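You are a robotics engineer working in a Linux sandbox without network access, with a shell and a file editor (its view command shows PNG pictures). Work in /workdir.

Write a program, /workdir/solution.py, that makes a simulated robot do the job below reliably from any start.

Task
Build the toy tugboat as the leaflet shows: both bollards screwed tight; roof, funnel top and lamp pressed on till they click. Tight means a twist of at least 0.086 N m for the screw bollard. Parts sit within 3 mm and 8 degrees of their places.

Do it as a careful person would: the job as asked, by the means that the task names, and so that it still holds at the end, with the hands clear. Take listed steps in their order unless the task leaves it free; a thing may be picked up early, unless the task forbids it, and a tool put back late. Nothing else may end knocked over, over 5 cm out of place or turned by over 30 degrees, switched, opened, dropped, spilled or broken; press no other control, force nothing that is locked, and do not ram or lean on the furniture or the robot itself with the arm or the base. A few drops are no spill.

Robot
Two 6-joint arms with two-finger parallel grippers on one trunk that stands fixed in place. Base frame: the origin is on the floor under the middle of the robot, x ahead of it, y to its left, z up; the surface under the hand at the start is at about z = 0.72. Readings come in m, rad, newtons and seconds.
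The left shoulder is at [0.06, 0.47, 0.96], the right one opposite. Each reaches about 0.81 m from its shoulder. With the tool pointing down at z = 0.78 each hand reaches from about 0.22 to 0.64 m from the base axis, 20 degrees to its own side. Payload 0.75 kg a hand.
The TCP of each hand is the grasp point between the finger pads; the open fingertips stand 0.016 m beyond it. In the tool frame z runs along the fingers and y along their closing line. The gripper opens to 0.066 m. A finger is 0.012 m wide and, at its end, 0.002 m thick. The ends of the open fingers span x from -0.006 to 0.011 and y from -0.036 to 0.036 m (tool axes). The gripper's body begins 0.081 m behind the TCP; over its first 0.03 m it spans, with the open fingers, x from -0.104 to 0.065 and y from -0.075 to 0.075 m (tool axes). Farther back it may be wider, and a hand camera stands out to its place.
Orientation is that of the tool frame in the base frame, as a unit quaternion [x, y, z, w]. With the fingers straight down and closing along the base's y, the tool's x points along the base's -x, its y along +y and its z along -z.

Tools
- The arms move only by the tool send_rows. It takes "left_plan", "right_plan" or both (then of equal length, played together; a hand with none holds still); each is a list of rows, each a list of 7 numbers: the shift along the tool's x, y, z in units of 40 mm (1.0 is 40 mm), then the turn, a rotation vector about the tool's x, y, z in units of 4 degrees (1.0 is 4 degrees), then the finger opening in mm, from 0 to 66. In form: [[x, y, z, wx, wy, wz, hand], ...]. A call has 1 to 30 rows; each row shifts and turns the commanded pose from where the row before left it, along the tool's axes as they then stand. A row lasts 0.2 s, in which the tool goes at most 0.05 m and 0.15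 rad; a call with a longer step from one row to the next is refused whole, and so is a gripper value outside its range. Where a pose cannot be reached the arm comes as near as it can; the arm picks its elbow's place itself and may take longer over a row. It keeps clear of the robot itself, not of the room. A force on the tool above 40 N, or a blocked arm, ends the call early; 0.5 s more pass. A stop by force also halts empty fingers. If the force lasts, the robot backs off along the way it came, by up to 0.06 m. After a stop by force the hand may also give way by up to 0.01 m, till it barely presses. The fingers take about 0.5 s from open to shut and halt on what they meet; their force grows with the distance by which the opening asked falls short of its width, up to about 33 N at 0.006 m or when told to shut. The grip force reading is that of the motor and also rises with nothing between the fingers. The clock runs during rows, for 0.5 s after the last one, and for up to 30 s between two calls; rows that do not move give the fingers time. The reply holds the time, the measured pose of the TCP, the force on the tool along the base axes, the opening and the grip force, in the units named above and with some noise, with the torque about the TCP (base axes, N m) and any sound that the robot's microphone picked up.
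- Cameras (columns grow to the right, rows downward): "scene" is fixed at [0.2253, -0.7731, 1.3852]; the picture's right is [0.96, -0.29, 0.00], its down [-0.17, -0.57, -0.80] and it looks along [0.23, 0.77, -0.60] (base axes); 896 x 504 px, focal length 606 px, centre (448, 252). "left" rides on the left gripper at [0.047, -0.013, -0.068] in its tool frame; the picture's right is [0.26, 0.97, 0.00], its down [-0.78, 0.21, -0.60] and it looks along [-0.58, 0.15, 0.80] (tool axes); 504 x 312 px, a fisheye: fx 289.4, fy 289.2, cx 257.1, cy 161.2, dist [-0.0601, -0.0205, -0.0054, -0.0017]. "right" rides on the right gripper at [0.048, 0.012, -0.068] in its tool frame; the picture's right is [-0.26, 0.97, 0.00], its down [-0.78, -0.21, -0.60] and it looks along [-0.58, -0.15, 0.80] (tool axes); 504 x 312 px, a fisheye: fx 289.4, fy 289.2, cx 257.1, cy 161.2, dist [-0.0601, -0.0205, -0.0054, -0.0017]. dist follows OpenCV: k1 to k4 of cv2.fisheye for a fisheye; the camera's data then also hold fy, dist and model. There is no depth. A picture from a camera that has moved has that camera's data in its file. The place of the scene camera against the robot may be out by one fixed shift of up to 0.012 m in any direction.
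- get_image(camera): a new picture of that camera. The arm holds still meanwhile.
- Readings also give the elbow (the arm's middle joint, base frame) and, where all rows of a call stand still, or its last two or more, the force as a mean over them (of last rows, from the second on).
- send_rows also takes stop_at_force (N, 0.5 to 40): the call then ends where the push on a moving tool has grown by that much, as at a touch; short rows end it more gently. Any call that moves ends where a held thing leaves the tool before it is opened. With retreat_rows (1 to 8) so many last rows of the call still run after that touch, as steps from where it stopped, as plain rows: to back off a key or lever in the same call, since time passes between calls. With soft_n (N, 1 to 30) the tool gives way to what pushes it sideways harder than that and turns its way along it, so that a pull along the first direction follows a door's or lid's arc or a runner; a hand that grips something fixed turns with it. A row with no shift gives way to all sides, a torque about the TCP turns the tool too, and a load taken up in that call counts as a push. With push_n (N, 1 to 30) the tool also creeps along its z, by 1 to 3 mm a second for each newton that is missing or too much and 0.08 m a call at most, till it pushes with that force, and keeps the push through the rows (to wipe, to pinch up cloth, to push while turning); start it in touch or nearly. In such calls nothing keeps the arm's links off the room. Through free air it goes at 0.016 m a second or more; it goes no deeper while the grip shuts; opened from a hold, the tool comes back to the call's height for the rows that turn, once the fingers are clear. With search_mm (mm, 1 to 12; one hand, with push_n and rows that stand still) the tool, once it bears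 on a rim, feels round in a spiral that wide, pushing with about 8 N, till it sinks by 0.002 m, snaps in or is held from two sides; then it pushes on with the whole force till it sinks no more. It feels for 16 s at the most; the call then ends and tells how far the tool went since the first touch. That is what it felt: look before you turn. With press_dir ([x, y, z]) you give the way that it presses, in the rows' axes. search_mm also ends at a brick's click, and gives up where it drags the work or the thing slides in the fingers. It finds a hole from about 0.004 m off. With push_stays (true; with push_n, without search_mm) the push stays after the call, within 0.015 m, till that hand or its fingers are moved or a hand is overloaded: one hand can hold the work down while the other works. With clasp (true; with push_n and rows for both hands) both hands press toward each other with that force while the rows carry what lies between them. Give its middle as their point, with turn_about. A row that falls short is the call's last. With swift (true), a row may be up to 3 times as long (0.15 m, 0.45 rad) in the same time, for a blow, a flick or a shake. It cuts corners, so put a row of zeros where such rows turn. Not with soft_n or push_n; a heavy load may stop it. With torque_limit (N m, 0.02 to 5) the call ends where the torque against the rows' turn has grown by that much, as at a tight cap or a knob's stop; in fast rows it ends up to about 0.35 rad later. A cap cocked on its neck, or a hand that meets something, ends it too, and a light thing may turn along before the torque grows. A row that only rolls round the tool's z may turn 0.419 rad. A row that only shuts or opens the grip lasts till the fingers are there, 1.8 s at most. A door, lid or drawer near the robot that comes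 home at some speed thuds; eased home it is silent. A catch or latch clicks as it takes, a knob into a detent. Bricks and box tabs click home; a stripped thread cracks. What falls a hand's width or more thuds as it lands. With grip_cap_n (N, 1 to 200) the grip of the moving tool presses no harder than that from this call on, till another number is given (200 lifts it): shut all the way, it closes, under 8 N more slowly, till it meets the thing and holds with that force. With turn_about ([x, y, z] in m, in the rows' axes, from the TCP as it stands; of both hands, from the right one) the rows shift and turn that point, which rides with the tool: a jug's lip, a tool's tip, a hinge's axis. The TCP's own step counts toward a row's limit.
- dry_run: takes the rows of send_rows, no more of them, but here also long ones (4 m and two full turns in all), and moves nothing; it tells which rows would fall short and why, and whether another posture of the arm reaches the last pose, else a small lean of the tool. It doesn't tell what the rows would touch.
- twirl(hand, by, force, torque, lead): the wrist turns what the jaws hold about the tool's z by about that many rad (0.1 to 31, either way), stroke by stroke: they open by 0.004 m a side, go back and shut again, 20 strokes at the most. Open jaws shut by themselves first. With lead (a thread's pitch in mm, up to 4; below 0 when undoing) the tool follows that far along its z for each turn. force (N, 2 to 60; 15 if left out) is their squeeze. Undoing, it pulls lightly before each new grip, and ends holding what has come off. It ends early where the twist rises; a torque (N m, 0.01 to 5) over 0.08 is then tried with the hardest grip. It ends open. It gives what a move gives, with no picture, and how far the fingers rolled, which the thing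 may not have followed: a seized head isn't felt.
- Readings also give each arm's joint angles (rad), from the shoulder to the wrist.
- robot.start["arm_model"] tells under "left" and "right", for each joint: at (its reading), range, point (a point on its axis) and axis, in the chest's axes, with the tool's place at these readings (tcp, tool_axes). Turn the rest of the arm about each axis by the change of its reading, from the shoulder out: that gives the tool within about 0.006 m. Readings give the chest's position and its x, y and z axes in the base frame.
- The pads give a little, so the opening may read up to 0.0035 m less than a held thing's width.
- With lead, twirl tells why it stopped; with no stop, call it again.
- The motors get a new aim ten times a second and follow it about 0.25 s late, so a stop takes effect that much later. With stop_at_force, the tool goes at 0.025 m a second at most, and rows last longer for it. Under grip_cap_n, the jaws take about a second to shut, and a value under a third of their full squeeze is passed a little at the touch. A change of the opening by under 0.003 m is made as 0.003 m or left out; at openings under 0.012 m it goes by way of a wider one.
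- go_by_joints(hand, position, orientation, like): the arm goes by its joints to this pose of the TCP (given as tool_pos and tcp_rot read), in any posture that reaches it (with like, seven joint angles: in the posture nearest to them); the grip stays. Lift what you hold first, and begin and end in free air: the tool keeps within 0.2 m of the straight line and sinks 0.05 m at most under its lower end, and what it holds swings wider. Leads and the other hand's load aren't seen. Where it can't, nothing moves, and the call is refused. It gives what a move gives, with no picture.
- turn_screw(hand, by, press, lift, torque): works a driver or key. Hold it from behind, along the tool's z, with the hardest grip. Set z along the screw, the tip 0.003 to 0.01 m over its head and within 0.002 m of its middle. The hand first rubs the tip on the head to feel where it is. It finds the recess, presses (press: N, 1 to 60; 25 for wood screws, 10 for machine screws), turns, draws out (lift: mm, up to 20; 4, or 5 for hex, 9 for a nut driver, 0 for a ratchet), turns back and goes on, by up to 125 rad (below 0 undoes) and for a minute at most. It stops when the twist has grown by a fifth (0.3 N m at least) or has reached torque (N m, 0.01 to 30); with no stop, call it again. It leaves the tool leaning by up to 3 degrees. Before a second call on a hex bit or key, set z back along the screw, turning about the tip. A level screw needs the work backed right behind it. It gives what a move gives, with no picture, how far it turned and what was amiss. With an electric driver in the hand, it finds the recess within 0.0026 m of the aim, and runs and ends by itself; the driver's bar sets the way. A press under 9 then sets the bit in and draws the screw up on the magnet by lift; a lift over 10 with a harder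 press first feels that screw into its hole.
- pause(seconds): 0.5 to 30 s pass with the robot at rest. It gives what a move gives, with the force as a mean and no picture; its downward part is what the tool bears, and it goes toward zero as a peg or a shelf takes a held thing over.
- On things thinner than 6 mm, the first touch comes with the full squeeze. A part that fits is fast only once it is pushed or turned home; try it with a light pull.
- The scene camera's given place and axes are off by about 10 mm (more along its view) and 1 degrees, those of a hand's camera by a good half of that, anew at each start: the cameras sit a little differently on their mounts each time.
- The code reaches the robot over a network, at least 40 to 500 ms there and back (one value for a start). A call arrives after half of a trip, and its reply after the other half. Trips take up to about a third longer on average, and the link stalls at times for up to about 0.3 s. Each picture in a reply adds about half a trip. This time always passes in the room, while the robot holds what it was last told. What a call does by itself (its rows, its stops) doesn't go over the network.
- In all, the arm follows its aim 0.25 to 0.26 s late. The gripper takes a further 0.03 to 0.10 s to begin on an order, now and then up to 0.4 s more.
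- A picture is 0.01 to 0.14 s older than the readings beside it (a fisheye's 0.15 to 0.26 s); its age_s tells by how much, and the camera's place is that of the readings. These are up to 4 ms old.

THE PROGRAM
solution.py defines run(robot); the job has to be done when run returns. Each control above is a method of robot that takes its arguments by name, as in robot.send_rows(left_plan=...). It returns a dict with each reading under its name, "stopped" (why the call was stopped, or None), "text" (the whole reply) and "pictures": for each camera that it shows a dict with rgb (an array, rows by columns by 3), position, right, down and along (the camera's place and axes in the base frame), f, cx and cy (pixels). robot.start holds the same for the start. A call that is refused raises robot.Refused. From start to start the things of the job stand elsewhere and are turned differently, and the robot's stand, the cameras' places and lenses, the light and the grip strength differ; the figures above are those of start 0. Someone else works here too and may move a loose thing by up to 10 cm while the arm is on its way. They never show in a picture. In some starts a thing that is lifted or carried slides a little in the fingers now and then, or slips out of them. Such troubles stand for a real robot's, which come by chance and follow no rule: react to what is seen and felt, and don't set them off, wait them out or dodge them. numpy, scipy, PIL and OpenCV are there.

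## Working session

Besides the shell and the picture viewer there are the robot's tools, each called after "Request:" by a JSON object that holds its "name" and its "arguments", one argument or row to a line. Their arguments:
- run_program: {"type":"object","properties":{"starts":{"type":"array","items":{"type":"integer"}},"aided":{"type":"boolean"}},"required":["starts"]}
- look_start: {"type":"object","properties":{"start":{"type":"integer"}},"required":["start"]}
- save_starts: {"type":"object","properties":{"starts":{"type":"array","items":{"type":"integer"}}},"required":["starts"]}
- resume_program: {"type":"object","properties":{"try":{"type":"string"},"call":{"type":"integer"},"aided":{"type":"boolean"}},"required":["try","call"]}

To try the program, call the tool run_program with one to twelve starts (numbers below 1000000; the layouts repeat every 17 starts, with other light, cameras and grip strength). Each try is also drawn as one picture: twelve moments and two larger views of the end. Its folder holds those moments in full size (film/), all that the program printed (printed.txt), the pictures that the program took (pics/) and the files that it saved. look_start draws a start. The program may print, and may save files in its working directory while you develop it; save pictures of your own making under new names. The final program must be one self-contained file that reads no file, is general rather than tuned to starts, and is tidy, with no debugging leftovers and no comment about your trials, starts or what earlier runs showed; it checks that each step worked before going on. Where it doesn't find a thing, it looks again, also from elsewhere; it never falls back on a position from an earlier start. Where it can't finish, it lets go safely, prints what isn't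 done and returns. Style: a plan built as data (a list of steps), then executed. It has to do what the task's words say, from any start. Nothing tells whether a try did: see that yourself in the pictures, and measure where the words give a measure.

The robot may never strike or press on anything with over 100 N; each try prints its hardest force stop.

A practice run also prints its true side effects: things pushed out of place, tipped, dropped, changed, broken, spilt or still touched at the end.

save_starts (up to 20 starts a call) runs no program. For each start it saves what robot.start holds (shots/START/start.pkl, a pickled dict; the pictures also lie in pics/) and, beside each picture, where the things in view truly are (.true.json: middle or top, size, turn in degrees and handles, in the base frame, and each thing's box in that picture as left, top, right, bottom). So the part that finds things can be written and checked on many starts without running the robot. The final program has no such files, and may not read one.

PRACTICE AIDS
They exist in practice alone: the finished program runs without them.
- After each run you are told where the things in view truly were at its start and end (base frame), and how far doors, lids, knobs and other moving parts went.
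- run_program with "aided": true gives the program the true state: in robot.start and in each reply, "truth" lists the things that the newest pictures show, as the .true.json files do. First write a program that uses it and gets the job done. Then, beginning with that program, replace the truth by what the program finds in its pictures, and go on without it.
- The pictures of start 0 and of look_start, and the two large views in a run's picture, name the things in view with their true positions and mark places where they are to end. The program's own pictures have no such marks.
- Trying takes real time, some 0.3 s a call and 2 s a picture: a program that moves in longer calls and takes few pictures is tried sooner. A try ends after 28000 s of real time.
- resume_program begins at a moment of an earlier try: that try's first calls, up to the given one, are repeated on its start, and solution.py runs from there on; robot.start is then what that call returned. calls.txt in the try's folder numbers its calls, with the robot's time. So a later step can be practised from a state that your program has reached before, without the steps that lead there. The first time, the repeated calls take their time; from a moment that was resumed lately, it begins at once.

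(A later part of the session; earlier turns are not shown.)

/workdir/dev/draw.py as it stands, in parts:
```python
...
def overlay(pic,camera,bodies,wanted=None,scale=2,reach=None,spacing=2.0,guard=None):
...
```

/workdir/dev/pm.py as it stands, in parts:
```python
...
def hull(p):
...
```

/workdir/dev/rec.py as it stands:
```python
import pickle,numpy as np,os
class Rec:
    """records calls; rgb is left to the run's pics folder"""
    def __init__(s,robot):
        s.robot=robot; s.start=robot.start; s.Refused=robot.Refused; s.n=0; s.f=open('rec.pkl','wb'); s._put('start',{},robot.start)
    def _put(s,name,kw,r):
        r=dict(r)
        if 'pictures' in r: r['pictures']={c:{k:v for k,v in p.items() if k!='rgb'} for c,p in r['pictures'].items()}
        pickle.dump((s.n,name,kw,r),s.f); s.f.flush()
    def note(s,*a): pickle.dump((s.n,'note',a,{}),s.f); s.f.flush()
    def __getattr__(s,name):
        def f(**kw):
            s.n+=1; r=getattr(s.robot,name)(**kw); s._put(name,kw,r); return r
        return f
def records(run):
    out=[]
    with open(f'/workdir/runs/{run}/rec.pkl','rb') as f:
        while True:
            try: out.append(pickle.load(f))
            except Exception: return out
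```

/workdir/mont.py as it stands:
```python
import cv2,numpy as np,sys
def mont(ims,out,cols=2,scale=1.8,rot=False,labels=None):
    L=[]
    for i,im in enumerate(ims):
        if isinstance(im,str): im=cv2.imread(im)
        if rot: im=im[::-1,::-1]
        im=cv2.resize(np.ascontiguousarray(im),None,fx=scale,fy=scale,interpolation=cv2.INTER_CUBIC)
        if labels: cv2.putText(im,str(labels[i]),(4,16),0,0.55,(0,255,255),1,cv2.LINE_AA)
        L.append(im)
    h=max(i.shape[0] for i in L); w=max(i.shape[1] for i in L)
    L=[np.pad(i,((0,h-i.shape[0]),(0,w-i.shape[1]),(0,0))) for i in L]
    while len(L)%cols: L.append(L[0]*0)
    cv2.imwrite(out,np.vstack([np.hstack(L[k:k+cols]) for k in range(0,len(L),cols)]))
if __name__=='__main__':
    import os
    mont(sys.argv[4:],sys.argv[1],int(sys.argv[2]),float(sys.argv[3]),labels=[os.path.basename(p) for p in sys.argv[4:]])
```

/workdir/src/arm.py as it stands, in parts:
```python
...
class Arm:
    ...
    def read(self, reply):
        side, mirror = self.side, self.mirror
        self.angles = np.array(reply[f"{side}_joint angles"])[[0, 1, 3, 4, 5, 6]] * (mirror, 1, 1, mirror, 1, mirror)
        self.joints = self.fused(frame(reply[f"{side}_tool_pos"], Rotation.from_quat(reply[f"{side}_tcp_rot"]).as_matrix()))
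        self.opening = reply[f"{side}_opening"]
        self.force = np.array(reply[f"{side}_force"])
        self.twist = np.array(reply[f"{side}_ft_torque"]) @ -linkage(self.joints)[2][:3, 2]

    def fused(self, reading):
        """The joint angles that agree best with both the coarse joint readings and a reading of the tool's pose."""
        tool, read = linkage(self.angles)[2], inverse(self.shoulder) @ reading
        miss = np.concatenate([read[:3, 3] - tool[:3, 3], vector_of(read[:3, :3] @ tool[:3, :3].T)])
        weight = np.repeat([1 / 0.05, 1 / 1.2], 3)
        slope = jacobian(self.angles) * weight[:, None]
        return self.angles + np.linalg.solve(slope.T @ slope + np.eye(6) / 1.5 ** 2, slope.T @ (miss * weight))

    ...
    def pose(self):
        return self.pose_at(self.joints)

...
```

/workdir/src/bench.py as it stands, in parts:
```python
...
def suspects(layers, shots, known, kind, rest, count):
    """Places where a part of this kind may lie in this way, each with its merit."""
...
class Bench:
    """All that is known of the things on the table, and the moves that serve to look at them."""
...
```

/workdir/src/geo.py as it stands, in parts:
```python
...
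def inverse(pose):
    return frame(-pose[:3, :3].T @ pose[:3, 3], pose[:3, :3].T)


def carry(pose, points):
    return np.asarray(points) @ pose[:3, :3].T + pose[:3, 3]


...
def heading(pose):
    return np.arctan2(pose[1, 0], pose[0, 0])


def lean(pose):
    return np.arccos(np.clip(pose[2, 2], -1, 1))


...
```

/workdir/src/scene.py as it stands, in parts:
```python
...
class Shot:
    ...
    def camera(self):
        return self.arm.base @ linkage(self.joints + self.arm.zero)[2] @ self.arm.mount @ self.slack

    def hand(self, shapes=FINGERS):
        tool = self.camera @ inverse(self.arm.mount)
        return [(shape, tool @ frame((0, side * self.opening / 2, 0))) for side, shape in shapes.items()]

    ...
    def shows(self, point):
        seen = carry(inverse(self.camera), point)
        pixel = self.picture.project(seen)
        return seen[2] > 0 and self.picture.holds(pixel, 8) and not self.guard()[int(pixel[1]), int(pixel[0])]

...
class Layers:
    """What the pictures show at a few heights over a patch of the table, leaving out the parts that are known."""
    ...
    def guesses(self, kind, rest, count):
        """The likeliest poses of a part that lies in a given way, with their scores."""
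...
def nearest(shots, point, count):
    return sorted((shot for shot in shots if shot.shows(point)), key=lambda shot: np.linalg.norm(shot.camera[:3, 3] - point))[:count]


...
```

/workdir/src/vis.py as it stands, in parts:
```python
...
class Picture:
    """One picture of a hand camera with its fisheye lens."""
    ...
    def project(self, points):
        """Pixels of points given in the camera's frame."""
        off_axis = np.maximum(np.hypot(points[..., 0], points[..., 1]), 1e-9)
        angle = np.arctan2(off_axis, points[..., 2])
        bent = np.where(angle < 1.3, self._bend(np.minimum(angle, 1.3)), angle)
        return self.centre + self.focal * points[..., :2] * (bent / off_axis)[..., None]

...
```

View /workdir/start0/pics/000_scene.png

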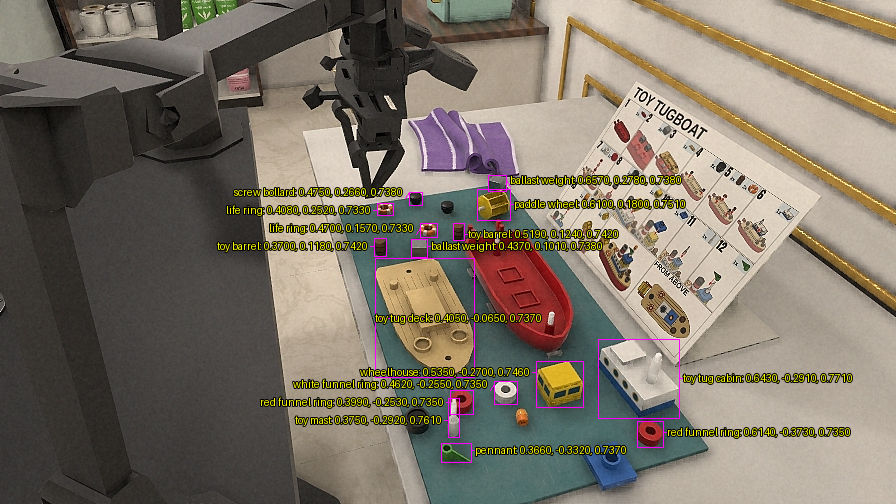

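```bash
cd /workdir; ls runs; sed -n 1,400p runs/021*/log.txt | tail -130 | cut -c1-170
```

```text
002_start0
003_start16
004_start16
005_start16
006_start3
007_start3
007_start8
008_start3
008_start8
010_start4
011_start0
011_start1
011_start10
011_start11
011_start12
011_start15
011_start2
011_start5
011_start6
011_start7
012_start2
013_start2
014_start2
015_start2
016_start2
017_start2
018_start2
019_start2
020_start2
021_start2
022_start2
023_start0
023_start1
023_start2
023_start3
023_start4
023_start5
023_start6
023_start7
024_start13
024_start14
024_start16
024_start3
024_start8
024_start9
 512   look 0.78/185 trim [-1.7 -0.5 -0.4 0.3 0.1 -0.4] o0512
 515     in hand 1 0.47 [-0.2 -0.1 -0.1 -0.1 -0.5 0.2]
 515   look 0.90/119 trim [-0.4 1.3 -1.0 0.3 -0.1 -0.1] o0515
 517     in hand 1 0.59 [0.1 0.0 0.0 0.0 -0.8 -0.0]
 517   look 0.89/284 trim [-1.1 0.1 0.8 0.3 -0.1 -0.2] o0517
 517   host [0.0 -0.0 0.0 0.0 0.0 0.4]
 518     steer 0.00 [-0.5 0.0 3.9] 0.62 owed 0.00 F [8.3 7.9 0.1]
 519     steer 0.00 [-0.6 -0.2 6.5] 0.62 owed 2.60 F [1.9 -0.5 -2.4]
 520     steer 0.00 [-0.6 0.0 10.2] 0.70 owed 6.29 F [-2.1 -1.3 -0.7]
 521     steer 0.00 [-0.7 -0.3 4.6] 0.78 owed 0.71 F [-0.4 0.7 -2.9]
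 522     steer 5.00 [0.7 1.4 6.1] 1.61 owed 7.19 F [2.3 1.7 -0.8]
 523     steer 0.00 [0.2 -0.0 6.5] 0.29 owed 7.60 F [1.7 2.2 -0.1]
 524     steer 0.00 [-0.4 1.0 4.2] 1.25 owed 5.31 F [2.8 2.8 -0.3]
 525     steer 0.00 [-1.2 -1.0 0.2] 1.63 owed 1.32 F [3.5 3.7 -0.5]
 526     steer 1.93 [-0.3 -0.2 2.0] 0.44 owed 5.05 F [-0.9 -2.0 -1.0]
 528   opened 60.80 60.70 [-0.3 -0.0 0.1]
 530   seated True 2.05 0.77/549 [1.2 -0.2 0.2 0.2 0.5 -0.0] o0530
 530 == saved cabin
 530 lower red funnel ring right tilt 35.00 toll 1.65 
 532   look 0.62/990 trim [-1.3 -0.3 -0.6 0.0 0.5 -0.1] part 0.86/191 [0.4 0.7 -0.0 0.0 -0.0 -2.8] o0532
 534     steer 0.00 [1.1 0.4 13.3] 1.15 owed 0.48 F [-1.2 -0.7 0.7]
 535     steer 10.00 [0.7 0.4 3.6] 0.87 owed 0.85 F [-0.7 -0.2 0.8]
 536     steer 1.78 [-0.8 -0.0 1.4] 0.85 owed 0.35 F [-1.5 -1.0 1.3]
 537   gripped 28.50 29.60 [0.8 1.4]
 538     in hand 3 0.77 [-3.4 -0.2 -0.2 -0.1 -0.2 -0.1]
 538   look 0.63/656 trim [-1.2 -0.6 -0.2 0.1 0.8 -0.2] o0538
 541     in hand 1 0.78 [0.4 -0.1 0.1 0.2 -0.2 0.0]
 541   look 0.69/1216 trim [-1.2 1.6 -0.1 -0.1 -0.2 -0.1] o0541
 543     in hand 1 0.86 [0.2 -0.1 -0.1 0.1 0.2 -0.0]
 543   look 0.68/1322 trim [-3.7 1.9 -0.7 -0.1 -0.6 -0.2] o0543
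 543   host [0.1 -0.1 -0.0 0.0 -0.0 0.0]
 544     steer 0.00 [-0.2 -0.0 53.5] 0.18 owed 0.00 F [-0.2 -0.6 -0.1]
 545     steer 2.50 [0.6 0.4 53.6] 0.72 owed 2.62 F [-0.1 0.1 0.7]
 546     steer 1.38 [-0.6 0.8 51.6] 0.99 owed 2.05 F [0.2 2.2 1.0]
 547     steer 1.95 [1.6 -0.4 50.1] 1.62 owed 2.47 F [0.8 0.3 0.6]
 548     steer 1.20 [-0.5 0.6 48.7] 0.79 owed 2.28 F [-1.6 -1.1 0.1]
 549     steer 1.20 [0.0 0.2 45.4] 0.24 owed 0.20 F [1.2 1.8 1.5]
 550     steer 5.00 [1.4 -0.3 45.6] 1.40 owed 5.34 F [-0.5 0.7 2.7]
 551     steer 0.00 [0.8 0.9 45.3] 1.21 owed 5.10 F [1.5 1.9 4.5]
 552     steer 0.00 [0.2 -0.4 45.8] 0.47 owed 5.53 F [-0.2 0.1 2.1]
 553     steer 0.00 [-0.0 0.8 45.5] 0.84 owed 5.24 F [-0.2 -0.2 1.9]
 554     steer 0.00 [-0.4 -0.4 45.4] 0.57 owed 5.16 F [0.5 1.0 3.3]
 555     steer 0.00 [1.0 0.2 45.5] 0.99 owed 5.32 F [1.0 1.6 2.8]
 556     steer 0.00 [-0.8 0.4 45.5] 0.88 owed 5.27 F [0.0 0.6 1.9]
 557     steer 0.00 [0.7 -1.4 45.5] 1.62 owed 5.24 F [-1.4 -1.8 0.9]
 558     steer 0.00 [0.9 1.7 45.2] 1.90 owed 4.93 F [1.0 0.8 5.9]
 559     steer 0.00 [-1.5 -0.6 45.2] 1.58 owed 4.96 F [2.0 2.9 1.8]
 560     steer 0.00 [1.5 -0.5 45.3] 1.55 owed 5.09 F [2.1 1.4 3.2]
 562   opened 34.30 34.60 [0.1 0.4 -0.4]
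 564   seated False 45.32 0.65/109 [0.3 0.2 -0.4 0.7 0.5 -0.2] o0564
 564 == saved lower red funnel ring
 564 white funnel ring right tilt 35.00 toll 1.90 
 566   look 0.92/450 trim [-1.6 0.3 -1.5 0.3 -0.1 0.0] part 0.83/200 [0.3 0.1 0.0 -0.0 -0.0 0.6] o0566
 568     steer 0.00 [0.7 1.8 10.6] 1.91 owed 0.00 F [0.2 -0.4 0.0]
 569     steer 0.00 [0.7 -0.6 11.1] 0.93 owed 0.50 F [-2.1 -1.1 1.4]
 570     steer 9.65 [0.2 -0.0 2.4] 0.33 owed 1.44 F [0.0 -1.7 0.9]
 571     steer 1.20 [0.1 0.4 0.8] 0.49 owed 1.00 F [0.2 -0.3 2.0]
 572   gripped 28.50 29.60 [0.5 0.7]
 573     in hand 3 0.54 [-3.1 -0.4 -0.2 0.0 -0.3 0.1]
 573   look 0.86/317 trim [-1.0 0.6 -0.7 0.3 -0.1 0.1] o0573
 576     in hand 1 0.48 [0.0 -0.0 0.1 -0.1 0.3 0.0]
 576   look 0.69/1326 trim [-1.2 1.0 -0.0 0.0 -0.1 -0.1] o0576
 578     in hand 1 0.43 [0.0 0.0 -0.0 0.0 0.1 -0.0]
 578   look 0.63/1265 trim [-1.7 1.1 -0.4 0.0 -0.2 -0.1] o0578
 578   host [0.1 -0.0 0.0 0.0 -0.0 -0.1]
 579     steer 0.00 [-1.7 1.1 41.7] 2.07 owed 0.04 F [-1.7 -2.6 0.2]
 580     steer 0.00 [0.8 -1.1 40.7] 1.37 owed 0.00 F [-2.7 -3.5 1.4]
 581     steer 0.00 [0.1 0.5 40.3] 0.55 owed 0.00 F [-3.8 -3.3 -0.2]
 582     steer 2.50 [0.9 1.2 40.9] 1.48 owed 3.12 F [-0.7 -1.3 1.2]
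 583     steer 1.38 [-1.1 -1.2 38.1] 1.62 owed 1.71 F [-4.0 -4.0 -0.2]
 584     steer 2.48 [0.2 0.3 33.6] 0.34 owed 0.00 F [-0.2 0.6 0.0]
 585     steer 5.00 [0.4 -0.4 29.9] 0.57 owed 1.27 F [-3.2 -4.6 0.1]
 586     steer 5.00 [0.5 1.5 28.4] 1.57 owed 4.76 F [-1.3 -0.7 1.1]
 587     steer 0.00 [-0.5 0.2 26.7] 0.57 owed 3.03 F [-1.0 -1.4 1.6]
 588     steer 1.47 [-0.4 -0.1 25.2] 0.38 owed 3.02 F [-2.7 -3.2 0.0]
 589     steer 1.48 [0.4 0.6 23.8] 0.69 owed 3.15 F [-0.2 0.3 0.7]
 590     steer 1.35 [0.2 0.7 22.8] 0.76 owed 3.45 F [-2.2 -1.7 0.4]
 591     steer 1.05 [-0.5 0.7 20.9] 0.83 owed 2.63 F [1.5 3.4 -0.4]
 592     steer 1.37 [0.5 -0.5 19.6] 0.72 owed 2.70 F [-0.6 -1.3 1.4]
 593     steer 1.30 [0.3 -0.0 19.7] 0.32 owed 4.08 F [-0.3 1.2 0.5]
 594     steer 0.42 [0.3 0.2 18.1] 0.38 owed 2.89 F [1.7 3.4 0.9]
 595     steer 1.20 [-0.3 -0.0 18.4] 0.28 owed 4.37 F [-0.2 0.0 1.2]
 596     steer 0.13 [-0.1 1.1 15.6] 1.15 owed 1.70 F [2.2 3.9 0.4]
 597     steer 5.00 [-0.1 -0.2 10.8] 0.25 owed 1.94 F [1.9 4.1 1.8]
 598     steer 5.00 [-0.4 0.0 4.2] 0.36 owed 0.37 F [1.0 1.3 -0.2]
 599     steer 5.00 [0.6 0.5 2.9] 0.81 owed 4.08 F [-0.2 1.8 1.5]
 600     steer 0.42 [-0.8 0.4 1.5] 0.86 owed 3.02 F [1.4 3.2 2.1]
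 602   opened 34.30 34.60 [-0.9 1.5 1.2]
 604   seated True 1.45 0.66/152 [-0.2 0.4 1.2 -1.5 -1.4 0.1] o0604
 604 == saved white funnel ring
 604 upper red funnel ring right tilt -40.00 toll 2.09 
 606   look 0.62/283 trim [0.1 -0.3 1.7 0.1 0.2 -0.4] part 0.70/217 [-1.0 0.5 -0.0 -0.0 -0.0 1.8] o0606
 608     steer 0.00 [0.9 1.4 14.9] 1.72 owed 3.41 F [-1.3 -0.2 0.7]
 609     steer 0.00 [0.5 0.7 14.6] 0.90 owed 3.13 F [-0.2 0.6 0.9]
 610     steer 2.87 [-0.4 0.5 11.9] 0.74 owed 3.26 F [-0.7 -0.8 0.0]
 611     steer 2.74 [0.5 -0.1 9.5] 0.73 owed 3.69 F [0.0 0.3 2.0]
 612     steer 2.31 [-0.4 -0.9 6.8] 1.06 owed 3.27 F [-0.4 -0.1 1.5]
 613     steer 2.55 [0.7 1.2 5.3] 1.35 owed 4.35 F [-0.4 -0.6 0.4]
 614     steer 1.20 [-0.6 -0.8 3.3] 1.05 owed 3.54 F [-1.8 -1.2 1.6]
 615     steer 1.20 [0.8 0.6 2.1] 1.09 owed 3.54 F [0.0 0.1 -0.1]
 616     steer 1.20 [-0.7 0.2 1.4] 0.86 owed 4.02 F [0.2 0.0 1.4]
 617   gripped 28.90 29.60 [0.7 1.2]
 618     in hand 3 0.46 [1.3 0.0 0.1 -0.2 -0.1 -0.0]
 618   look 0.60/248 trim [0.1 -0.5 1.4 0.1 0.1 -0.4] o0618
 622     in hand 1 0.44 [-0.2 0.1 0.6 -0.3 -0.0 -0.0]
 622   look 0.73/975 trim [1.2 -1.5 1.5 0.4 -0.1 0.1] o0622
 624     in hand 1 0.44 [0.1 -0.0 0.3 -0.0 0.1 0.0]
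 624   look 0.69/1181 trim [1.3 -1.5 1.5 0.3 -0.0 0.1] o0624
 624   host [0.0 -0.0 0.0 -0.0 0.0 0.0]
 625     steer 0.00 [-1.7 0.1 27.5] 1.72 owed 0.00 F [-1.5 -3.0 0.6]
 626     steer 0.00 [0.5 1.7 29.3] 1.72 owed 1.88 F [1.2 1.2 -0.4]
 627     steer 0.00 [-0.9 -1.5 27.4] 1.72 owed 0.00 F [-1.5 -3.1 1.0]
 628     steer 1.20 [0.5 1.6 26.1] 1.67 owed 0.00 F [1.1 1.9 1.0]
 629     steer 0.00 [-0.6 -1.2 23.6] 1.33 owed 0.00 F [-1.8 -2.9 -0.2]
 630     steer 0.00 [0.9 -0.0 25.1] 0.86 owed 1.43 F [1.6 0.2 0.2]
 631     steer 2.50 [-1.1 -0.3 22.1] 1.14 owed 0.96 F [-3.2 -4.8 -0.3]
 632     steer 1.20 [1.5 1.4 22.3] 2.01 owed 2.37 F [-0.3 -0.3 0.8]
 633     steer 1.20 [-0.5 -0.1 18.6] 0.54 owed 0.00 F [0.8 1.7 0.0]
 634     steer 5.00 [-0.1 -0.4 15.5] 0.44 owed 1.94 F [-2.1 -3.0 -0.2]
 635     steer 5.00 [-0.3 -0.0 9.9] 0.32 owed 1.37 F [-3.0 -4.1 -0.4]
 636     steer 5.00 [-0.1 1.2 5.9] 1.20 owed 2.37 F [-0.2 -1.0 0.2]
 637     steer 1.63 [-0.3 -0.0 3.9] 0.27 owed 2.00 F [-1.3 -3.7 1.3]
 638     steer 4.93 [0.8 1.1 2.4] 1.36 owed 5.41 F [0.1 -0.5 2.4]
 639     steer 0.00 [1.0 1.5 2.5] 1.81 owed 5.46 F [0.2 0.8 3.4]
 640     steer 0.00 [1.4 0.3 2.2] 1.47 owed 5.19 F [-0.1 -0.2 4.0]
 642   opened 34.70 34.60 [-0.4 2.4 0.9]
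 644   seated True 2.19 0.62/158 [-1.5 0.4 0.4 0.2 2.1 0.0] o0644
 644 == saved upper red funnel ring
 644 funnel top right tilt -40.00 toll 2.11 
 645 setback the right arm was stopped on its way
```

```bash
cd /workdir/dev; cat t34.py; echo; cat t35.py; echo; cat data.py; cat draw.py; ls ../runs/024_start13 ../runs/024_start13/pics | head -60; cat ../runs/024_start13/log.txt
```

```text
from lay import *
import arm as A
print(str(START['arm_model']['right'])[:900]) if __name__=='__main__' else 0
def study(n,name,pick,gap=4,dz=0,seat=None,leans=(0,),full=False):
    B=bench_of(n); inv=inverse(B.hull.pose)
    part=max((p for p in B.parts if p.kind.name==name),key=lambda p:pick(carry(inv,p.middle)))
    G=B.ground(part); pose=part.pose if seat is None else B.hull.pose@STEPS[seat].offset
    pin=part.kind.pinches[0]; res=[]
    yaws=np.radians(np.arange(0,360,5)) if part.kind.repeats==ROUND else np.array([h+t for h in pin.headings for t in np.arange(part.kind.repeats)*2*np.pi/part.kind.repeats])
    C=[(y,t,l) for y in yaws for t in np.radians(np.arange(-70,71,2.5)) for l in np.radians(leans)]
    T=np.array([pose@frame(pin.point+UP*dz*MM,rot_z(y)@rot_x(l)@tool_turn(0,t))@frame(-PAD) for y,t,l in C]); C=np.degrees(C)
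    for a in B.arms:
        q=a.joints_at(T); qh=a.joints_at(T+frame(UP*0.03)-np.eye(4))
        for lab,lo,hi in(('now',JOINT_LOW,JOINT_HIGH),('loose',np.array([-2.9,-1.5,0.15,-2.9,0.12,-3.05]),np.array([2.9,1.24,2.75,2.9,2.2,3.05]))):
            ok=((q>lo)&(q<hi)&(qh>lo)&(qh<hi)).all(1)
            if not ok.any(): continue
            f=G.room(T[ok],paired(FINGER_POINTS,pin.width+2*gap*MM)); p=G.room(T[ok],palm_points(a,pin.width+2*gap*MM))
            sc=np.minimum(f,3)*10+np.minimum(p,3)*7+(np.minimum(f,p)>0)*100+f+p-np.abs(C[ok][:,2])*.1; i=sc.argmax()
            if lab=='loose' or full: res.append(f'{a.side[0]} {lab} n={ok.sum()} f={f[i]} p={p[i]} ytl={C[ok][i]} q={np.round(q[ok][i],2)}')
    print(n,name,f'gap{gap} dz{dz}',np.round(part.middle[:2],3).tolist(),'\n   '+'\n   '.join(res))
lane=lambda p:p[1]-abs(p[0])*.3
if __name__=='__main__':
    for n,name in((5,'ballast weight'),(6,'red funnel ring'),(6,'funnel top'),(12,'funnel top'),(13,'red funnel ring'),(15,'red funnel ring'),(16,'red funnel ring')):
        study(n,name,lane,full=True); study(n,name,lane,2,2)
    study(4,'ballast weight',lane,2,0,1,full=True); study(4,'ballast weight',lane,2,0,1,(-10,-5,0,5,10),full=True)
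    study(2,'pennant',lane,full=True); study(13,'lamp',lane,full=True); study(13,'cabin',lane,full=True)

from lay import *
from rec import records
from data import NAMES
for n in (3,8,9,13,14,16):
    B=bench_of(n); T={}
    for _,name,kw,r in records(f'024_start{n}'):
        for t in r.get('truth',[]): T[t['name'],tuple(t['centre'])]=t
    out=[]
    for t in T.values():
        k=NAMES.get(t['name'])
        if k is None: continue
        d=min(np.linalg.norm((p.middle if k is not PENNANT else p.middle)[:2]-t['centre'][:2]) for p in B.parts if p.kind is k)
        out.append((round(d*1000),k.name))
    print(n,sorted(out)[-4:],[(p.kind.name,np.round(p.middle,3).tolist(),round(np.degrees(lean(p.pose)))) for p in B.parts if p.kind in(LAMP,FUNNEL_TOP)])

import sys; sys.path[:0]=['/workdir/src','/workdir/dev','/workdir']
from steps import *
from rec import records
from mont import mont
from draw import overlay
import glob,json,pickle,time
np.set_printoptions(linewidth=200,suppress=True,legacy='1.25',precision=2)
U=np.array([MM]*3+[np.pi/180]*3)
class L: pass
def load(run):
    R=records(run); link=L(); link.reply=R[0][3]
    arms={s:Arm(link,s) for s in('right','left')}
    files=sorted(f for f in glob.glob(f'/workdir/runs/{run}/pics/*.png') if '/000_' not in f)
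    shots=[]; k=0
    for n,name,kw,r in R:
        if name=='get_image': last=dict(r['pictures'][kw['camera']]); last['rgb']=cv2.imread(files[k])[:,:,::-1]; assert kw['camera'] in files[k]; k+=1
        if name=='note' and kw[0]=='pic':
            a=arms[kw[1]]; a.joints,a.opening=kw[3],kw[4]; s=Shot(a,Picture(last)); s.tag=kw[2]; s.file=files[k-1]; shots.append(s)
    T={}
    for n,name,kw,r in R:
        for t in r.get('truth',[]): T[t['name'],tuple(t['centre'])]=t
    return arms,shots,list(T.values())
RUNS=['010_start4']+[f'011_start{n}' for n in (0,1,2,5,6,7,10,11,12,15)]
def show(shots,parts,cols=3,scale=0.55,out='/workdir/v/a.png',**k):
    mont([overlay(s.picture,s.camera,[(p.shape,p.pose) for p in parts]+s.hand(),reach=2,**k) for s in shots],out,cols,scale,labels=[s.file[-13:] for s in shots])
NAMES={'toy tug deck':DECK_PLATE,'toy tug cabin':CABIN_BOX,'ballast weight':WEIGHT,'wheelhouse':WHEELHOUSE,'red funnel ring':RED_RING,'white funnel ring':WHITE_RING,'toy mast':MAST,'pennant':PENNANT,'life ring':LIFE_RING,'toy barrel':BARREL,'paddle wheel':WHEEL,'screw bollard':BOLLARD,'wheelhouse roof':ROOF_PLATE}
def truth_parts(T):
    P=[]
    for t in T:
        k=NAMES.get(t['name'])
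        if k is None: continue
        pose=frame((*t['centre'][:2],BOARD_TOP),rot_z(np.radians(t['yaw'])))@k.rests[0]
        if k is PENNANT: pose=pose@frame((0.0125,0,0),rot_z(np.pi))
        P.append(Part(k,pose))
    return P
KINDS={k.name:k for k in KIT+[HULL,DECK_PLATE,BOARD]}
def loadcal(run):
    arms,shots,T=load(run); A,S,P=pickle.load(open(f'/workdir/runs/{run}/cal.pkl','rb'))
    for k,a in arms.items(): a.base,a.zero,a.mount=A[k]
    for s,x in zip(shots,S): s.slack=x
    return arms,shots,[Part(KINDS[n],p) for n,p in P]
from vis import *
def overlay(pic,camera,bodies,wanted=None,scale=2,reach=None,spacing=2.0,guard=None):
    im=cv2.resize(np.ascontiguousarray(np.clip(pic.soft,0,255).astype(np.uint8)[:,:,::-1]),None,fx=scale,fy=scale,interpolation=cv2.INTER_CUBIC)
    if wanted is None: wanted=range(len(bodies))
    for e in expected_edges(pic,camera,bodies,wanted,spacing,guard):
        if reach: match_edges(pic,e,reach)
        for i,p in enumerate(e.pixels):
            q=((p+0.5)*scale-0.5)
            col=(0,255,0)
            if reach: col=(0,0,255) if e.weight[i]==0 else (0,255,0) if abs(e.offset[i])<0.7 else (255,0,255)
            x,y=int(round(q[0])),int(round(q[1]))
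            im[y,x]=col
            if scale>=3: im[y:y+2,x:x+2]=col
    return im
def synth(pic,camera,bodies):
    u,v=np.meshgrid(np.arange(pic.size[0]),np.arange(pic.size[1]))
    d,o,c,_=render(camera,bodies,pic.rays(np.c_[u.ravel(),v.ravel()]))
    return np.clip(c,0,255).reshape(pic.size[1],pic.size[0],3).astype(np.uint8)[:,:,::-1]
def ortho(pic,camera,T,xr,yr,res):
    """view of plane z=0 of frame T; image right = +x, up = +y"""
    xs=np.arange(xr[0],xr[1],res); ys=np.arange(yr[1],yr[0],-res)
    X,Y=np.meshgrid(xs,ys); P=np.stack([X,Y,0*X],-1)
    px=pic.project(carry(inverse(camera)@T,P)).astype(np.float32)
    return cv2.remap(np.clip(pic.soft,0,255).astype(np.uint8)[:,:,::-1].copy(),px,None,cv2.INTER_CUBIC)
def grid(im,xr,yr,res,step=0.01):
    im=im.copy()
    for x in np.arange(np.ceil(xr[0]/step)*step,xr[1],step):
        u=int(round((x-xr[0])/res)); cv2.putText(im,str(int(round(x*1000))),(u-10,12),0,0.35,(0,255,255),1)
        for y in np.arange(np.ceil(yr[0]/step)*step,yr[1],step):
            v=int(round((yr[1]-y)/res)); cv2.drawMarker(im,(u,v),(255,255,0),cv2.MARKER_CROSS,3)
    for y in np.arange(np.ceil(yr[0]/step)*step,yr[1],step):
        cv2.putText(im,str(int(round(y*1000))),(0,int(round((yr[1]-y)/res))+4),0,0.35,(0,255,255),1)
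    return im
../runs/024_start13:
base
calls.txt
film
film.png
log.txt
pics
printed.txt
rec.pkl
solution.py
state0056.pkl

../runs/024_start13/pics:
000_left.json
000_left.png
000_right.json
000_right.png
000_scene.json
000_scene.png
006_right.json
006_right.png
009_right.json
009_right.png
011_right.json
011_right.png
015_right.json
015_right.png
018_right.json
018_right.png
020_right.json
020_right.png
023_right.json
023_right.png
025_right.json
025_right.png
028_right.json
028_right.png
030_right.json
030_right.png
033_right.json
033_right.png
035_right.json
035_right.png
039_left.json
039_left.png
043_left.json
043_left.png
045_left.json
045_left.png
049_left.json
049_left.png
051_left.json
051_left.png
054_left.json
054_left.png
056_left.json
056_left.png
059_left.json
059_left.png
061_left.json
  56 survey 0.81 missing [] [457.4 24.2] 0.76
  56 == saved survey
```

```bash
cd /workdir/dev; cat > tape.py <<'EOF'
"""feed the pictures of a recorded survey to the present code"""
from harness import *
from rec import records
from mont import mont
import glob,bench
def run_of(r): return os.path.basename(sorted(glob.glob(f'/workdir/runs/{r}*'))[0])
class L: pass
def survey(run,hook=None):
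    run=run_of(run); R=[r for r in records(run) if r[1]!='note']
    fs=sorted(f for f in glob.glob(f'/workdir/runs/{run}/pics/*.png') if not os.path.basename(f).startswith('000'))
    G=[(R[i-1][3] if R[i-1][1]!='get_image' else R[i-2][3],kw,r) for i,(k,name,kw,r) in enumerate(R) if name=='get_image']
    fs=fs[len(fs)-len(G):]; it=iter(zip(G,fs))
    link=L(); link.reply=R[0][3]; link.arms=[Arm(link,s) for s in('right','left')]
    B=Bench(link); B.log=[]
    B.travel=lambda *a:None; B.climb=lambda *a:None
    def photo(a):
        (prev,kw,r),f=next(it); assert kw['camera']==a.side; a.read(prev)
        d=dict(r['pictures'][a.side]); d['rgb']=cv2.imread(f)[...,::-1]; p=Picture(d); p.file=f
        a.joints=a.fused(p.given@inverse(a.nominal_mount)); return p
    for a in link.arms: a.photograph=lambda a=a:photo(a); a.set_grip=lambda *a:None
    real=B.search
    def search(shots,lo,hi): B.all=shots; return real(shots,lo,hi)
    B.search=search
    B.q=B.survey(); return B,R
def truth(R):
    T={}
    for n,name,kw,r in R:
        for t in r.get('truth',[]): T.setdefault((t['name'],tuple(np.round(t['centre'],3))),(n,t))
    return list(T.values())
def show(shots,parts,cols=3,scale=0.5):
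    mont([overlay(s.picture,s.camera,[(p.shape,p.pose) for p in parts]+s.hand(),reach=2) for s in shots],'/workdir/v/a.png',cols,scale,labels=[s.picture.file[-13:] for s in shots])
EOF
cat > t36.py <<'EOF'
from tape import *
t=time.time(); B,R=survey('024_start'+sys.argv[1]); print(time.time()-t, np.round(B.q,2))
for p in B.parts[3:]: print(p.kind.name,np.round(p.middle,3),round(p.merit,2),round(np.degrees(lean(p.pose))),end='; ')
print()
for n,t in truth(R): print(n,t['name'],t['centre'],end='; ')
pt=np.array([float(x) for x in sys.argv[2:5]])
show(nearest(B.all,pt,6),B.parts)
EOF
python3 t36.py 13 0.552 -0.291 0.75
```

```text
16.25851321220398 [0.78 0.81 0.8  0.82 0.86 0.83 0.79 0.86 0.75 0.75 0.73 0.72 0.86 0.86 0.86 0.86 0.83 0.73 0.86 0.74 0.81 0.84 0.76 0.82]
red funnel ring [0.56 0.01 0.73] 1.41 0; bollard [0.43 0.32 0.74] 1.36 0; roof [ 0.43 -0.26  0.74] 1.35 0; ballast weight [0.48 0.38 0.74] 1.33 0; bollard [0.42 0.37 0.74] 1.31 0; red funnel ring [ 0.23 -0.22  0.73] 1.29 0; white funnel ring [ 0.31 -0.3   0.73] 1.29 0; lamp [ 0.24 -0.18  0.73] 1.28 90; ballast weight [0.47 0.23 0.74] 1.27 0; wheelhouse [ 0.42 -0.18  0.75] 1.27 0; barrel [0.36 0.23 0.74] 1.25 0; paddle wheel [0.52 0.32 0.75] 1.24 0; funnel top [ 0.33 -0.19  0.74] 1.21 0; barrel [0.31 0.22 0.74] 1.17 0; mast [ 0.27 -0.19  0.76] 1.16 0; pennant [ 0.26 -0.29  0.74] 1.15 0; life ring [0.26 0.29 0.73] 1.06 0; life ring [0.36 0.36 0.73] 1.04 0; cabin [ 0.19 -0.24  0.76] 0.76 0; 
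0 ballast weight [0.489, 0.375, 0.738]; 0 ballast weight [0.472, 0.231, 0.738]; 0 toy tug deck [0.305, 0.035, 0.737]; 0 toy tug cabin [0.552, -0.291, 0.771]; 0 wheelhouse [0.418, -0.18, 0.746]; 0 red funnel ring [0.233, -0.224, 0.735]; 0 white funnel ring [0.313, -0.298, 0.735]; 0 red funnel ring [0.565, 0.004, 0.735]; 0 toy mast [0.275, -0.192, 0.761]; 0 pennant [0.262, -0.288, 0.737]; 0 life ring [0.369, 0.355, 0.733]; 0 toy barrel [0.316, 0.22, 0.742]; 0 life ring [0.261, 0.293, 0.733]; 0 toy barrel [0.365, 0.231, 0.742]; 0 paddle wheel [0.525, 0.315, 0.751]; 0 screw bollard [0.421, 0.37, 0.738]; 17 screw bollard [0.435, 0.32, 0.738]; 
```

View /workdir/v/a.png

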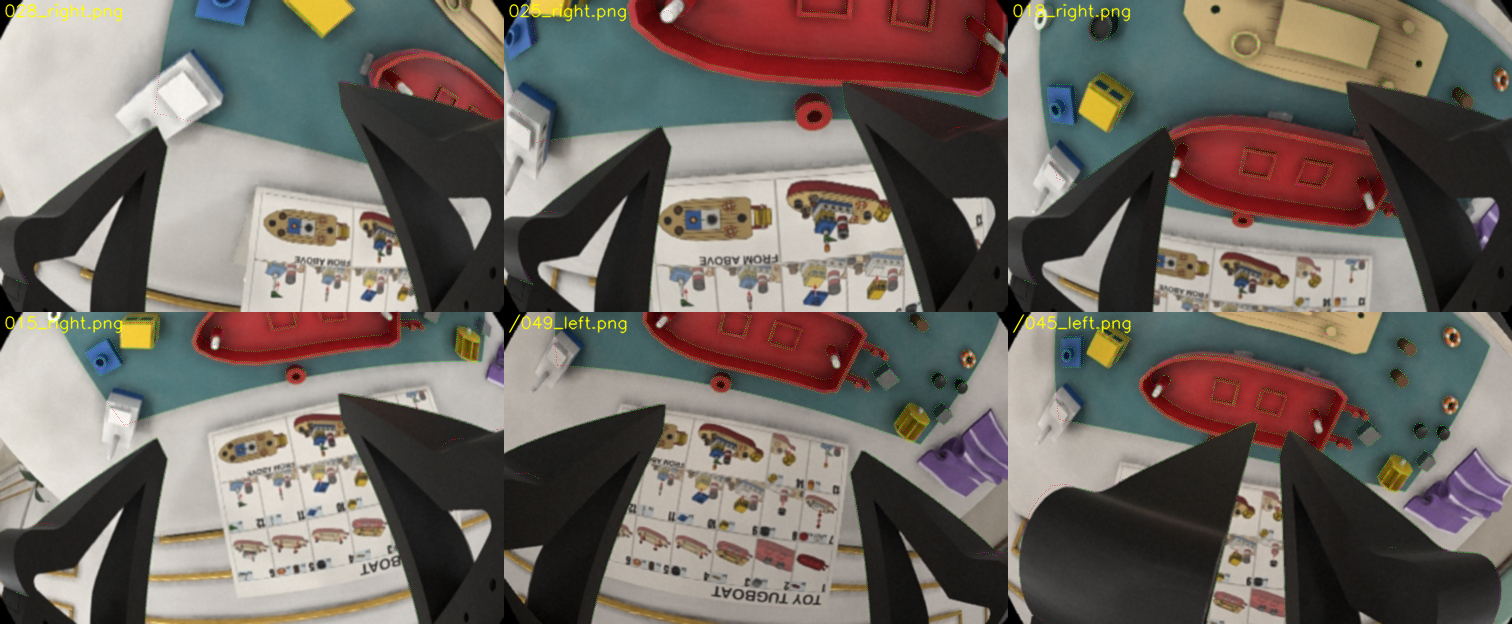

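```bash
cd /workdir/dev; cat > t37.py <<'EOF'
from tape import *
B,R=survey('024_start13'); known=B.parts[:3]; m=B.hull.pose[:2,3]
Ly=Layers(B.all,known,m-(0.3,0.42),m+(0.2,0.45),2*MM)
for s,p in Ly.guesses(CABIN_BOX,0,8): print(round(s,2),np.round(p[:3,3],3),round(np.degrees(heading(p))))
for mm,p in suspects(Ly,B.all,known,CABIN_BOX,0,8): print('  ',round(mm,2),np.round(p.pose[:3,3],3),round(np.degrees(heading(p.pose))))
o=Ly.odds
ims=[np.clip(o[l,...,HUE_OF[h]]*255,0,255).astype(np.uint8) for l,h in((0,'blue'),(1,'blue'),(2,'white'),(3,'white'))]
cv2.imwrite('/workdir/v/a.png',np.vstack([np.hstack(ims[:2]),np.hstack(ims[2:])]))
EOF
python3 t37.py; python3 t34.py 2>&1 | tail -n +2 | cut -c1-150
```

```text
0.51 [ 0.2  -0.03  0.72] 90
0.5 [0.65 0.47 0.72] -90
0.49 [ 0.2  -0.24  0.72] -83
0.45 [0.52 0.42 0.72] 158
0.45 [ 0.2  -0.06  0.72] 98
0.43 [0.2  0.01 0.72] 82
0.42 [ 0.55 -0.29  0.73] -45
0.41 [0.65 0.43 0.72] -90
   0.43 [ 0.2  -0.03  0.72] 90
   0.45 [ 0.2  -0.03  0.72] -90
   0.45 [0.66 0.47 0.72] -94
   0.44 [0.66 0.47 0.72] 85
   0.75 [ 0.19 -0.24  0.72] -89
   0.59 [ 0.2  -0.24  0.72] 96
   0.36 [0.52 0.43 0.72] 154
   0.39 [0.52 0.42 0.72] -22
   0.39 [ 0.2  -0.06  0.72] 95
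   0.41 [ 0.2  -0.06  0.72] -87
   0.44 [0.2  0.01 0.72] 84
   0.47 [0.2  0.01 0.72] -94
   1.02 [ 0.55 -0.29  0.73] -41
   1.26 [ 0.55 -0.29  0.73] 139
   0.44 [0.65 0.44 0.72] -95
   0.44 [0.65 0.44 0.72] 86
5 ballast weight gap4 dz0 [0.553, -0.018] 
   r now n=9 f=0 p=0 ytl=[ 0. 45.  0.] q=[ 0.94  1.18  0.83 -0.95  0.83  1.51]
   r loose n=51 f=0 p=0 ytl=[ 0. 35.  0.] q=[ 0.9   1.22  0.65 -0.65  0.95  1.22]
5 ballast weight gap2 dz2 [0.553, -0.018] 
   r loose n=52 f=0 p=0 ytl=[ 0. 35.  0.] q=[ 0.9   1.22  0.65 -0.65  0.95  1.22]
6 red funnel ring gap4 dz0 [0.601, 0.048] 
   l now n=280 f=0 p=4 ytl=[320.  35.   0.] q=[-0.65  1.11  0.9  -0.14  0.52  0.21]
   l loose n=496 f=0 p=5 ytl=[150.  -27.5   0. ] q=[-0.68  1.18  0.73  0.08  0.74  3.  ]
6 red funnel ring gap2 dz2 [0.601, 0.048] 
   l loose n=500 f=0 p=5 ytl=[140. -25.   0.] q=[-0.66  1.23  0.6  -0.04  0.86 -3.03]
6 funnel top gap4 dz0 [0.602, -0.007] 
   r now n=78 f=0 p=0 ytl=[15.  52.5  0. ] q=[ 0.79  1.18  0.91 -1.05  0.41  1.31]
   r loose n=246 f=0 p=0 ytl=[10.  47.5  0. ] q=[ 0.8   1.23  0.75 -0.75  0.58  1.07]
   l now n=2 f=0 p=0 ytl=[120. -50.   0.] q=[-0.67  1.18  0.92 -0.79  0.27 -2.23]
   l loose n=185 f=0 p=0 ytl=[110.  -62.5   0. ] q=[-0.6   1.24  0.94 -1.63  0.45 -1.28]
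6 funnel top gap2 dz2 [0.602, -0.007] 
   r loose n=250 f=0 p=0 ytl=[10.  47.5  0. ] q=[ 0.8   1.22  0.75 -0.75  0.58  1.07]
   l loose n=195 f=0 p=1 ytl=[310.  40.   0.] q=[-0.73  1.24  0.67 -0.02  0.52  0.01]
12 funnel top gap4 dz0 [0.659, -0.069] 
   r now n=25 f=0 p=0 ytl=[15. 55.  0.] q=[ 0.7   1.18  0.95 -1.34  0.3   1.43]
   r loose n=187 f=0 p=0 ytl=[ 5. 55.  0.] q=[ 0.74  1.24  0.83 -1.25  0.51  1.45]
12 funnel top gap2 dz2 [0.659, -0.069] 
   r loose n=199 f=0 p=1 ytl=[20.  42.5  0. ] q=[ 0.66  1.22  0.72 -0.39  0.51  0.41]
13 red funnel ring gap4 dz0 [0.562, 0.006] 
   r now n=251 f=0 p=0 ytl=[ 5. 50.  0.] q=[ 0.9   1.18  0.88 -1.    0.64  1.47]
   r loose n=449 f=0 p=0 ytl=[ 0.  47.5  0. ] q=[ 0.91  1.23  0.74 -0.86  0.77  1.38]
   l now n=313 f=0 p=0 ytl=[ 95.  -52.5   0. ] q=[-0.55  1.18  0.94 -1.2   0.67 -1.45]
   l loose n=512 f=3 p=0 ytl=[350.   37.5   0. ] q=[-0.87  1.23  0.66  0.58  0.83 -1.08]
13 red funnel ring gap2 dz2 [0.562, 0.006] 
   r loose n=457 f=1 p=0 ytl=[75.  42.5  0. ] q=[ 0.6   1.23  0.69  0.78  0.79 -1.22]
   l loose n=528 f=4 p=0 ytl=[340.  30.   0.] q=[-0.82  1.24  0.59  0.32  0.87 -0.7 ]
15 red funnel ring gap4 dz0 [0.544, 0.003] 
   r now n=398 f=0 p=5 ytl=[45. 25.  0.] q=[ 0.8   1.18  0.69 -0.09  0.81  0.21]
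   r loose n=604 f=0 p=5 ytl=[45.  22.5  0. ] q=[ 0.79  1.24  0.56 -0.08  0.92  0.19]
   l now n=405 f=0 p=5 ytl=[315.   27.5   0. ] q=[-0.73  1.14  0.78 -0.18  0.73  0.3 ]
   l loose n=619 f=0 p=5 ytl=[315.   27.5   0. ] q=[-0.73  1.14  0.78 -0.18  0.73  0.3 ]
15 red funnel ring gap2 dz2 [0.544, 0.003] 
   r loose n=608 f=0 p=5 ytl=[30. 25.  0.] q=[ 0.83  1.23  0.58 -0.23  0.91  0.56]
   l loose n=627 f=0 p=5 ytl=[305.  25.   0.] q=[-0.7   1.21  0.61 -0.25  0.9   0.51]
16 red funnel ring gap4 dz0 [0.611, -0.025] 
   r now n=116 f=0 p=0 ytl=[15.  47.5  0. ] q=[ 0.8   1.18  0.86 -0.88  0.48  1.14]
   r loose n=302 f=0 p=0 ytl=[ 5. 55.  0.] q=[ 0.86  1.24  0.81 -1.21  0.63  1.57]
   l loose n=20 f=0 p=0 ytl=[130.  -62.5   0. ] q=[-0.69  1.24  0.93 -2.25  0.17 -0.84]
16 red funnel ring gap2 dz2 [0.611, -0.025] 
   r loose n=319 f=0 p=0 ytl=[ 5.  52.5  0. ] q=[ 0.85  1.24  0.78 -1.09  0.64  1.46]
   l loose n=30 f=0 p=0 ytl=[130. -65.   0.] q=[-0.69  1.24  0.95 -2.48  0.22 -0.62]
4 ballast weight gap2 dz0 [0.587, 0.373] 
   r loose n=18 f=5 p=5 ytl=[90. 45.  0.] q=[ 0.94  1.23  0.65 -0.83  0.9   1.36]
   l now n=2 f=5 p=0 ytl=[90.  52.5  0. ] q=[-0.96  1.18  0.83  1.08  0.82 -1.56]
   l loose n=38 f=5 p=5 ytl=[90. 40.  0.] q=[-0.91  1.22  0.62  0.69  0.93 -1.19]
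4 ballast weight gap2 dz0 [0.587, 0.373] 
   r now n=63 f=5 p=5 ytl=[90.  42.5  5. ] q=[ 0.92  1.17  0.75 -0.77  0.8   1.39]
   r loose n=139 f=5 p=6 ytl=[90.  27.5 10. ] q=[ 0.84  1.22  0.55 -0.32  0.93  1.02]
   l now n=95 f=5 p=6 ytl=[ 90.   27.5 -10. ] q=[-0.83  1.18  0.64  0.32  0.88 -0.97]
   l loose n=185 f=5 p=6 ytl=[90.  32.5 -5. ] q=[-0.87  1.21  0.6   0.47  0.92 -1.06]
2 pennant gap4 dz0 [0.229, -0.257] 
   r now n=75 f=3 p=0 ytl=[  0. -40.   0.] q=[0.43 0.48 2.65 1.96 0.67 0.05]
   r loose n=89 f=3 p=0 ytl=[  0. -40.   0.] q=[0.43 0.48 2.65 1.96 0.67 0.05]
   l loose n=18 f=0 p=0 ytl=[ 0. 50.  0.] q=[-1.29  1.22  0.78 -0.58  0.29  0.73]
13 lamp gap4 dz0 [0.238, -0.181] 
   r now n=1055 f=3 p=0 ytl=[ 0. 20.  0.] q=[ 1.27  1.16  1.21 -0.4   1.91 -0.35]
   r loose n=1306 f=3 p=0 ytl=[ 0. 20.  0.] q=[ 1.27  1.16  1.21 -0.4   1.91 -0.35]
   l now n=393 f=3 p=0 ytl=[ 0. 50.  0.] q=[-1.27  1.02  1.14 -0.32  0.27 -2.74]
   l loose n=909 f=3 p=0 ytl=[ 0.  22.5  0. ] q=[-1.25  1.08  1.4  -2.9   0.5  -0.16]
13 cabin gap4 dz0 [0.193, -0.238] 
   r now n=73 f=0 p=0 ytl=[  0.  -32.5   0. ] q=[0.68 0.35 2.73 2.2  0.55 0.09]
   r loose n=84 f=0 p=0 ytl=[  0.  -32.5   0. ] q=[0.68 0.35 2.73 2.2  0.55 0.09]
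   l now n=5 f=0 p=0 ytl=[ 0. 45.  0.] q=[-1.33  1.17  0.82 -0.41  0.38  0.53]
   l loose n=27 f=0 p=0 ytl=[ 0. 40.  0.] q=[-1.34  1.23  0.67 -0.27  0.55  0.38]
```

View /workdir/v/a.png

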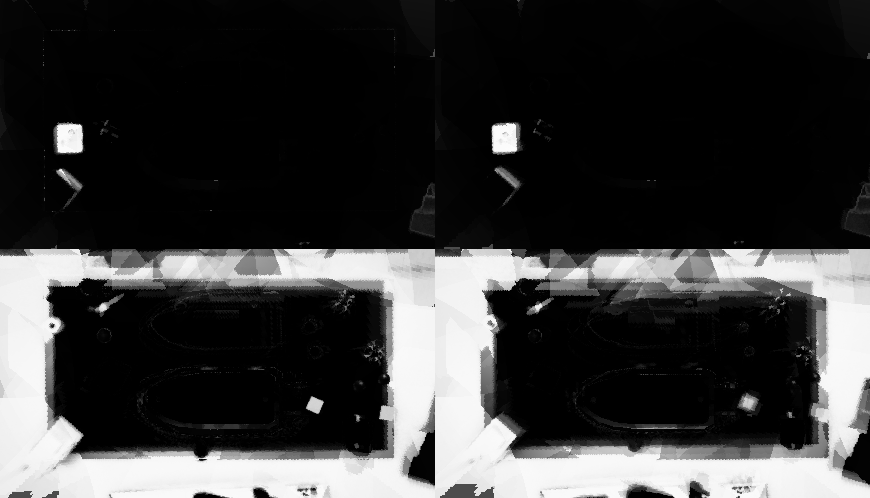

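```bash
cd /workdir/dev; cat > t38.py <<'EOF'
from tape import *
B,R=survey('024_start13')
S=sorted(B.all,key=lambda s:-sum(s.shows(np.array([0.18,y,0.82])) for y in np.arange(-.4,.4,.02)))[:6]
ims=[]
for s in S:
    im=np.clip(s.picture.soft,0,255).astype(np.uint8)[:,:,::-1].copy()
    for (x,z),c in (((0.18,0.82),(0,255,0)),((0.18,0.80),(0,0,255)),((0.16,0.82),(255,0,0))):
        P=np.array([(x,y,z) for y in np.arange(-.5,.5,.01)]); v=carry(inverse(s.camera),P); px=s.picture.project(v[v[:,2]>0])
        for u in px: cv2.circle(im,(int(u[0]),int(u[1])),1,c,-1)
    ims.append(im); print(np.round(s.camera[:3,3],3))
mont(ims,'/workdir/v/a.png',3,1.0)
EOF
python3 t38.py
```

```text
[ 0.2  -0.17  1.  ]
[ 0.35 -0.31  0.94]
[ 0.24 -0.01  1.11]
[ 0.41 -0.1   0.93]
[0.25 0.02 1.11]
[0.19 0.35 0.98]
```

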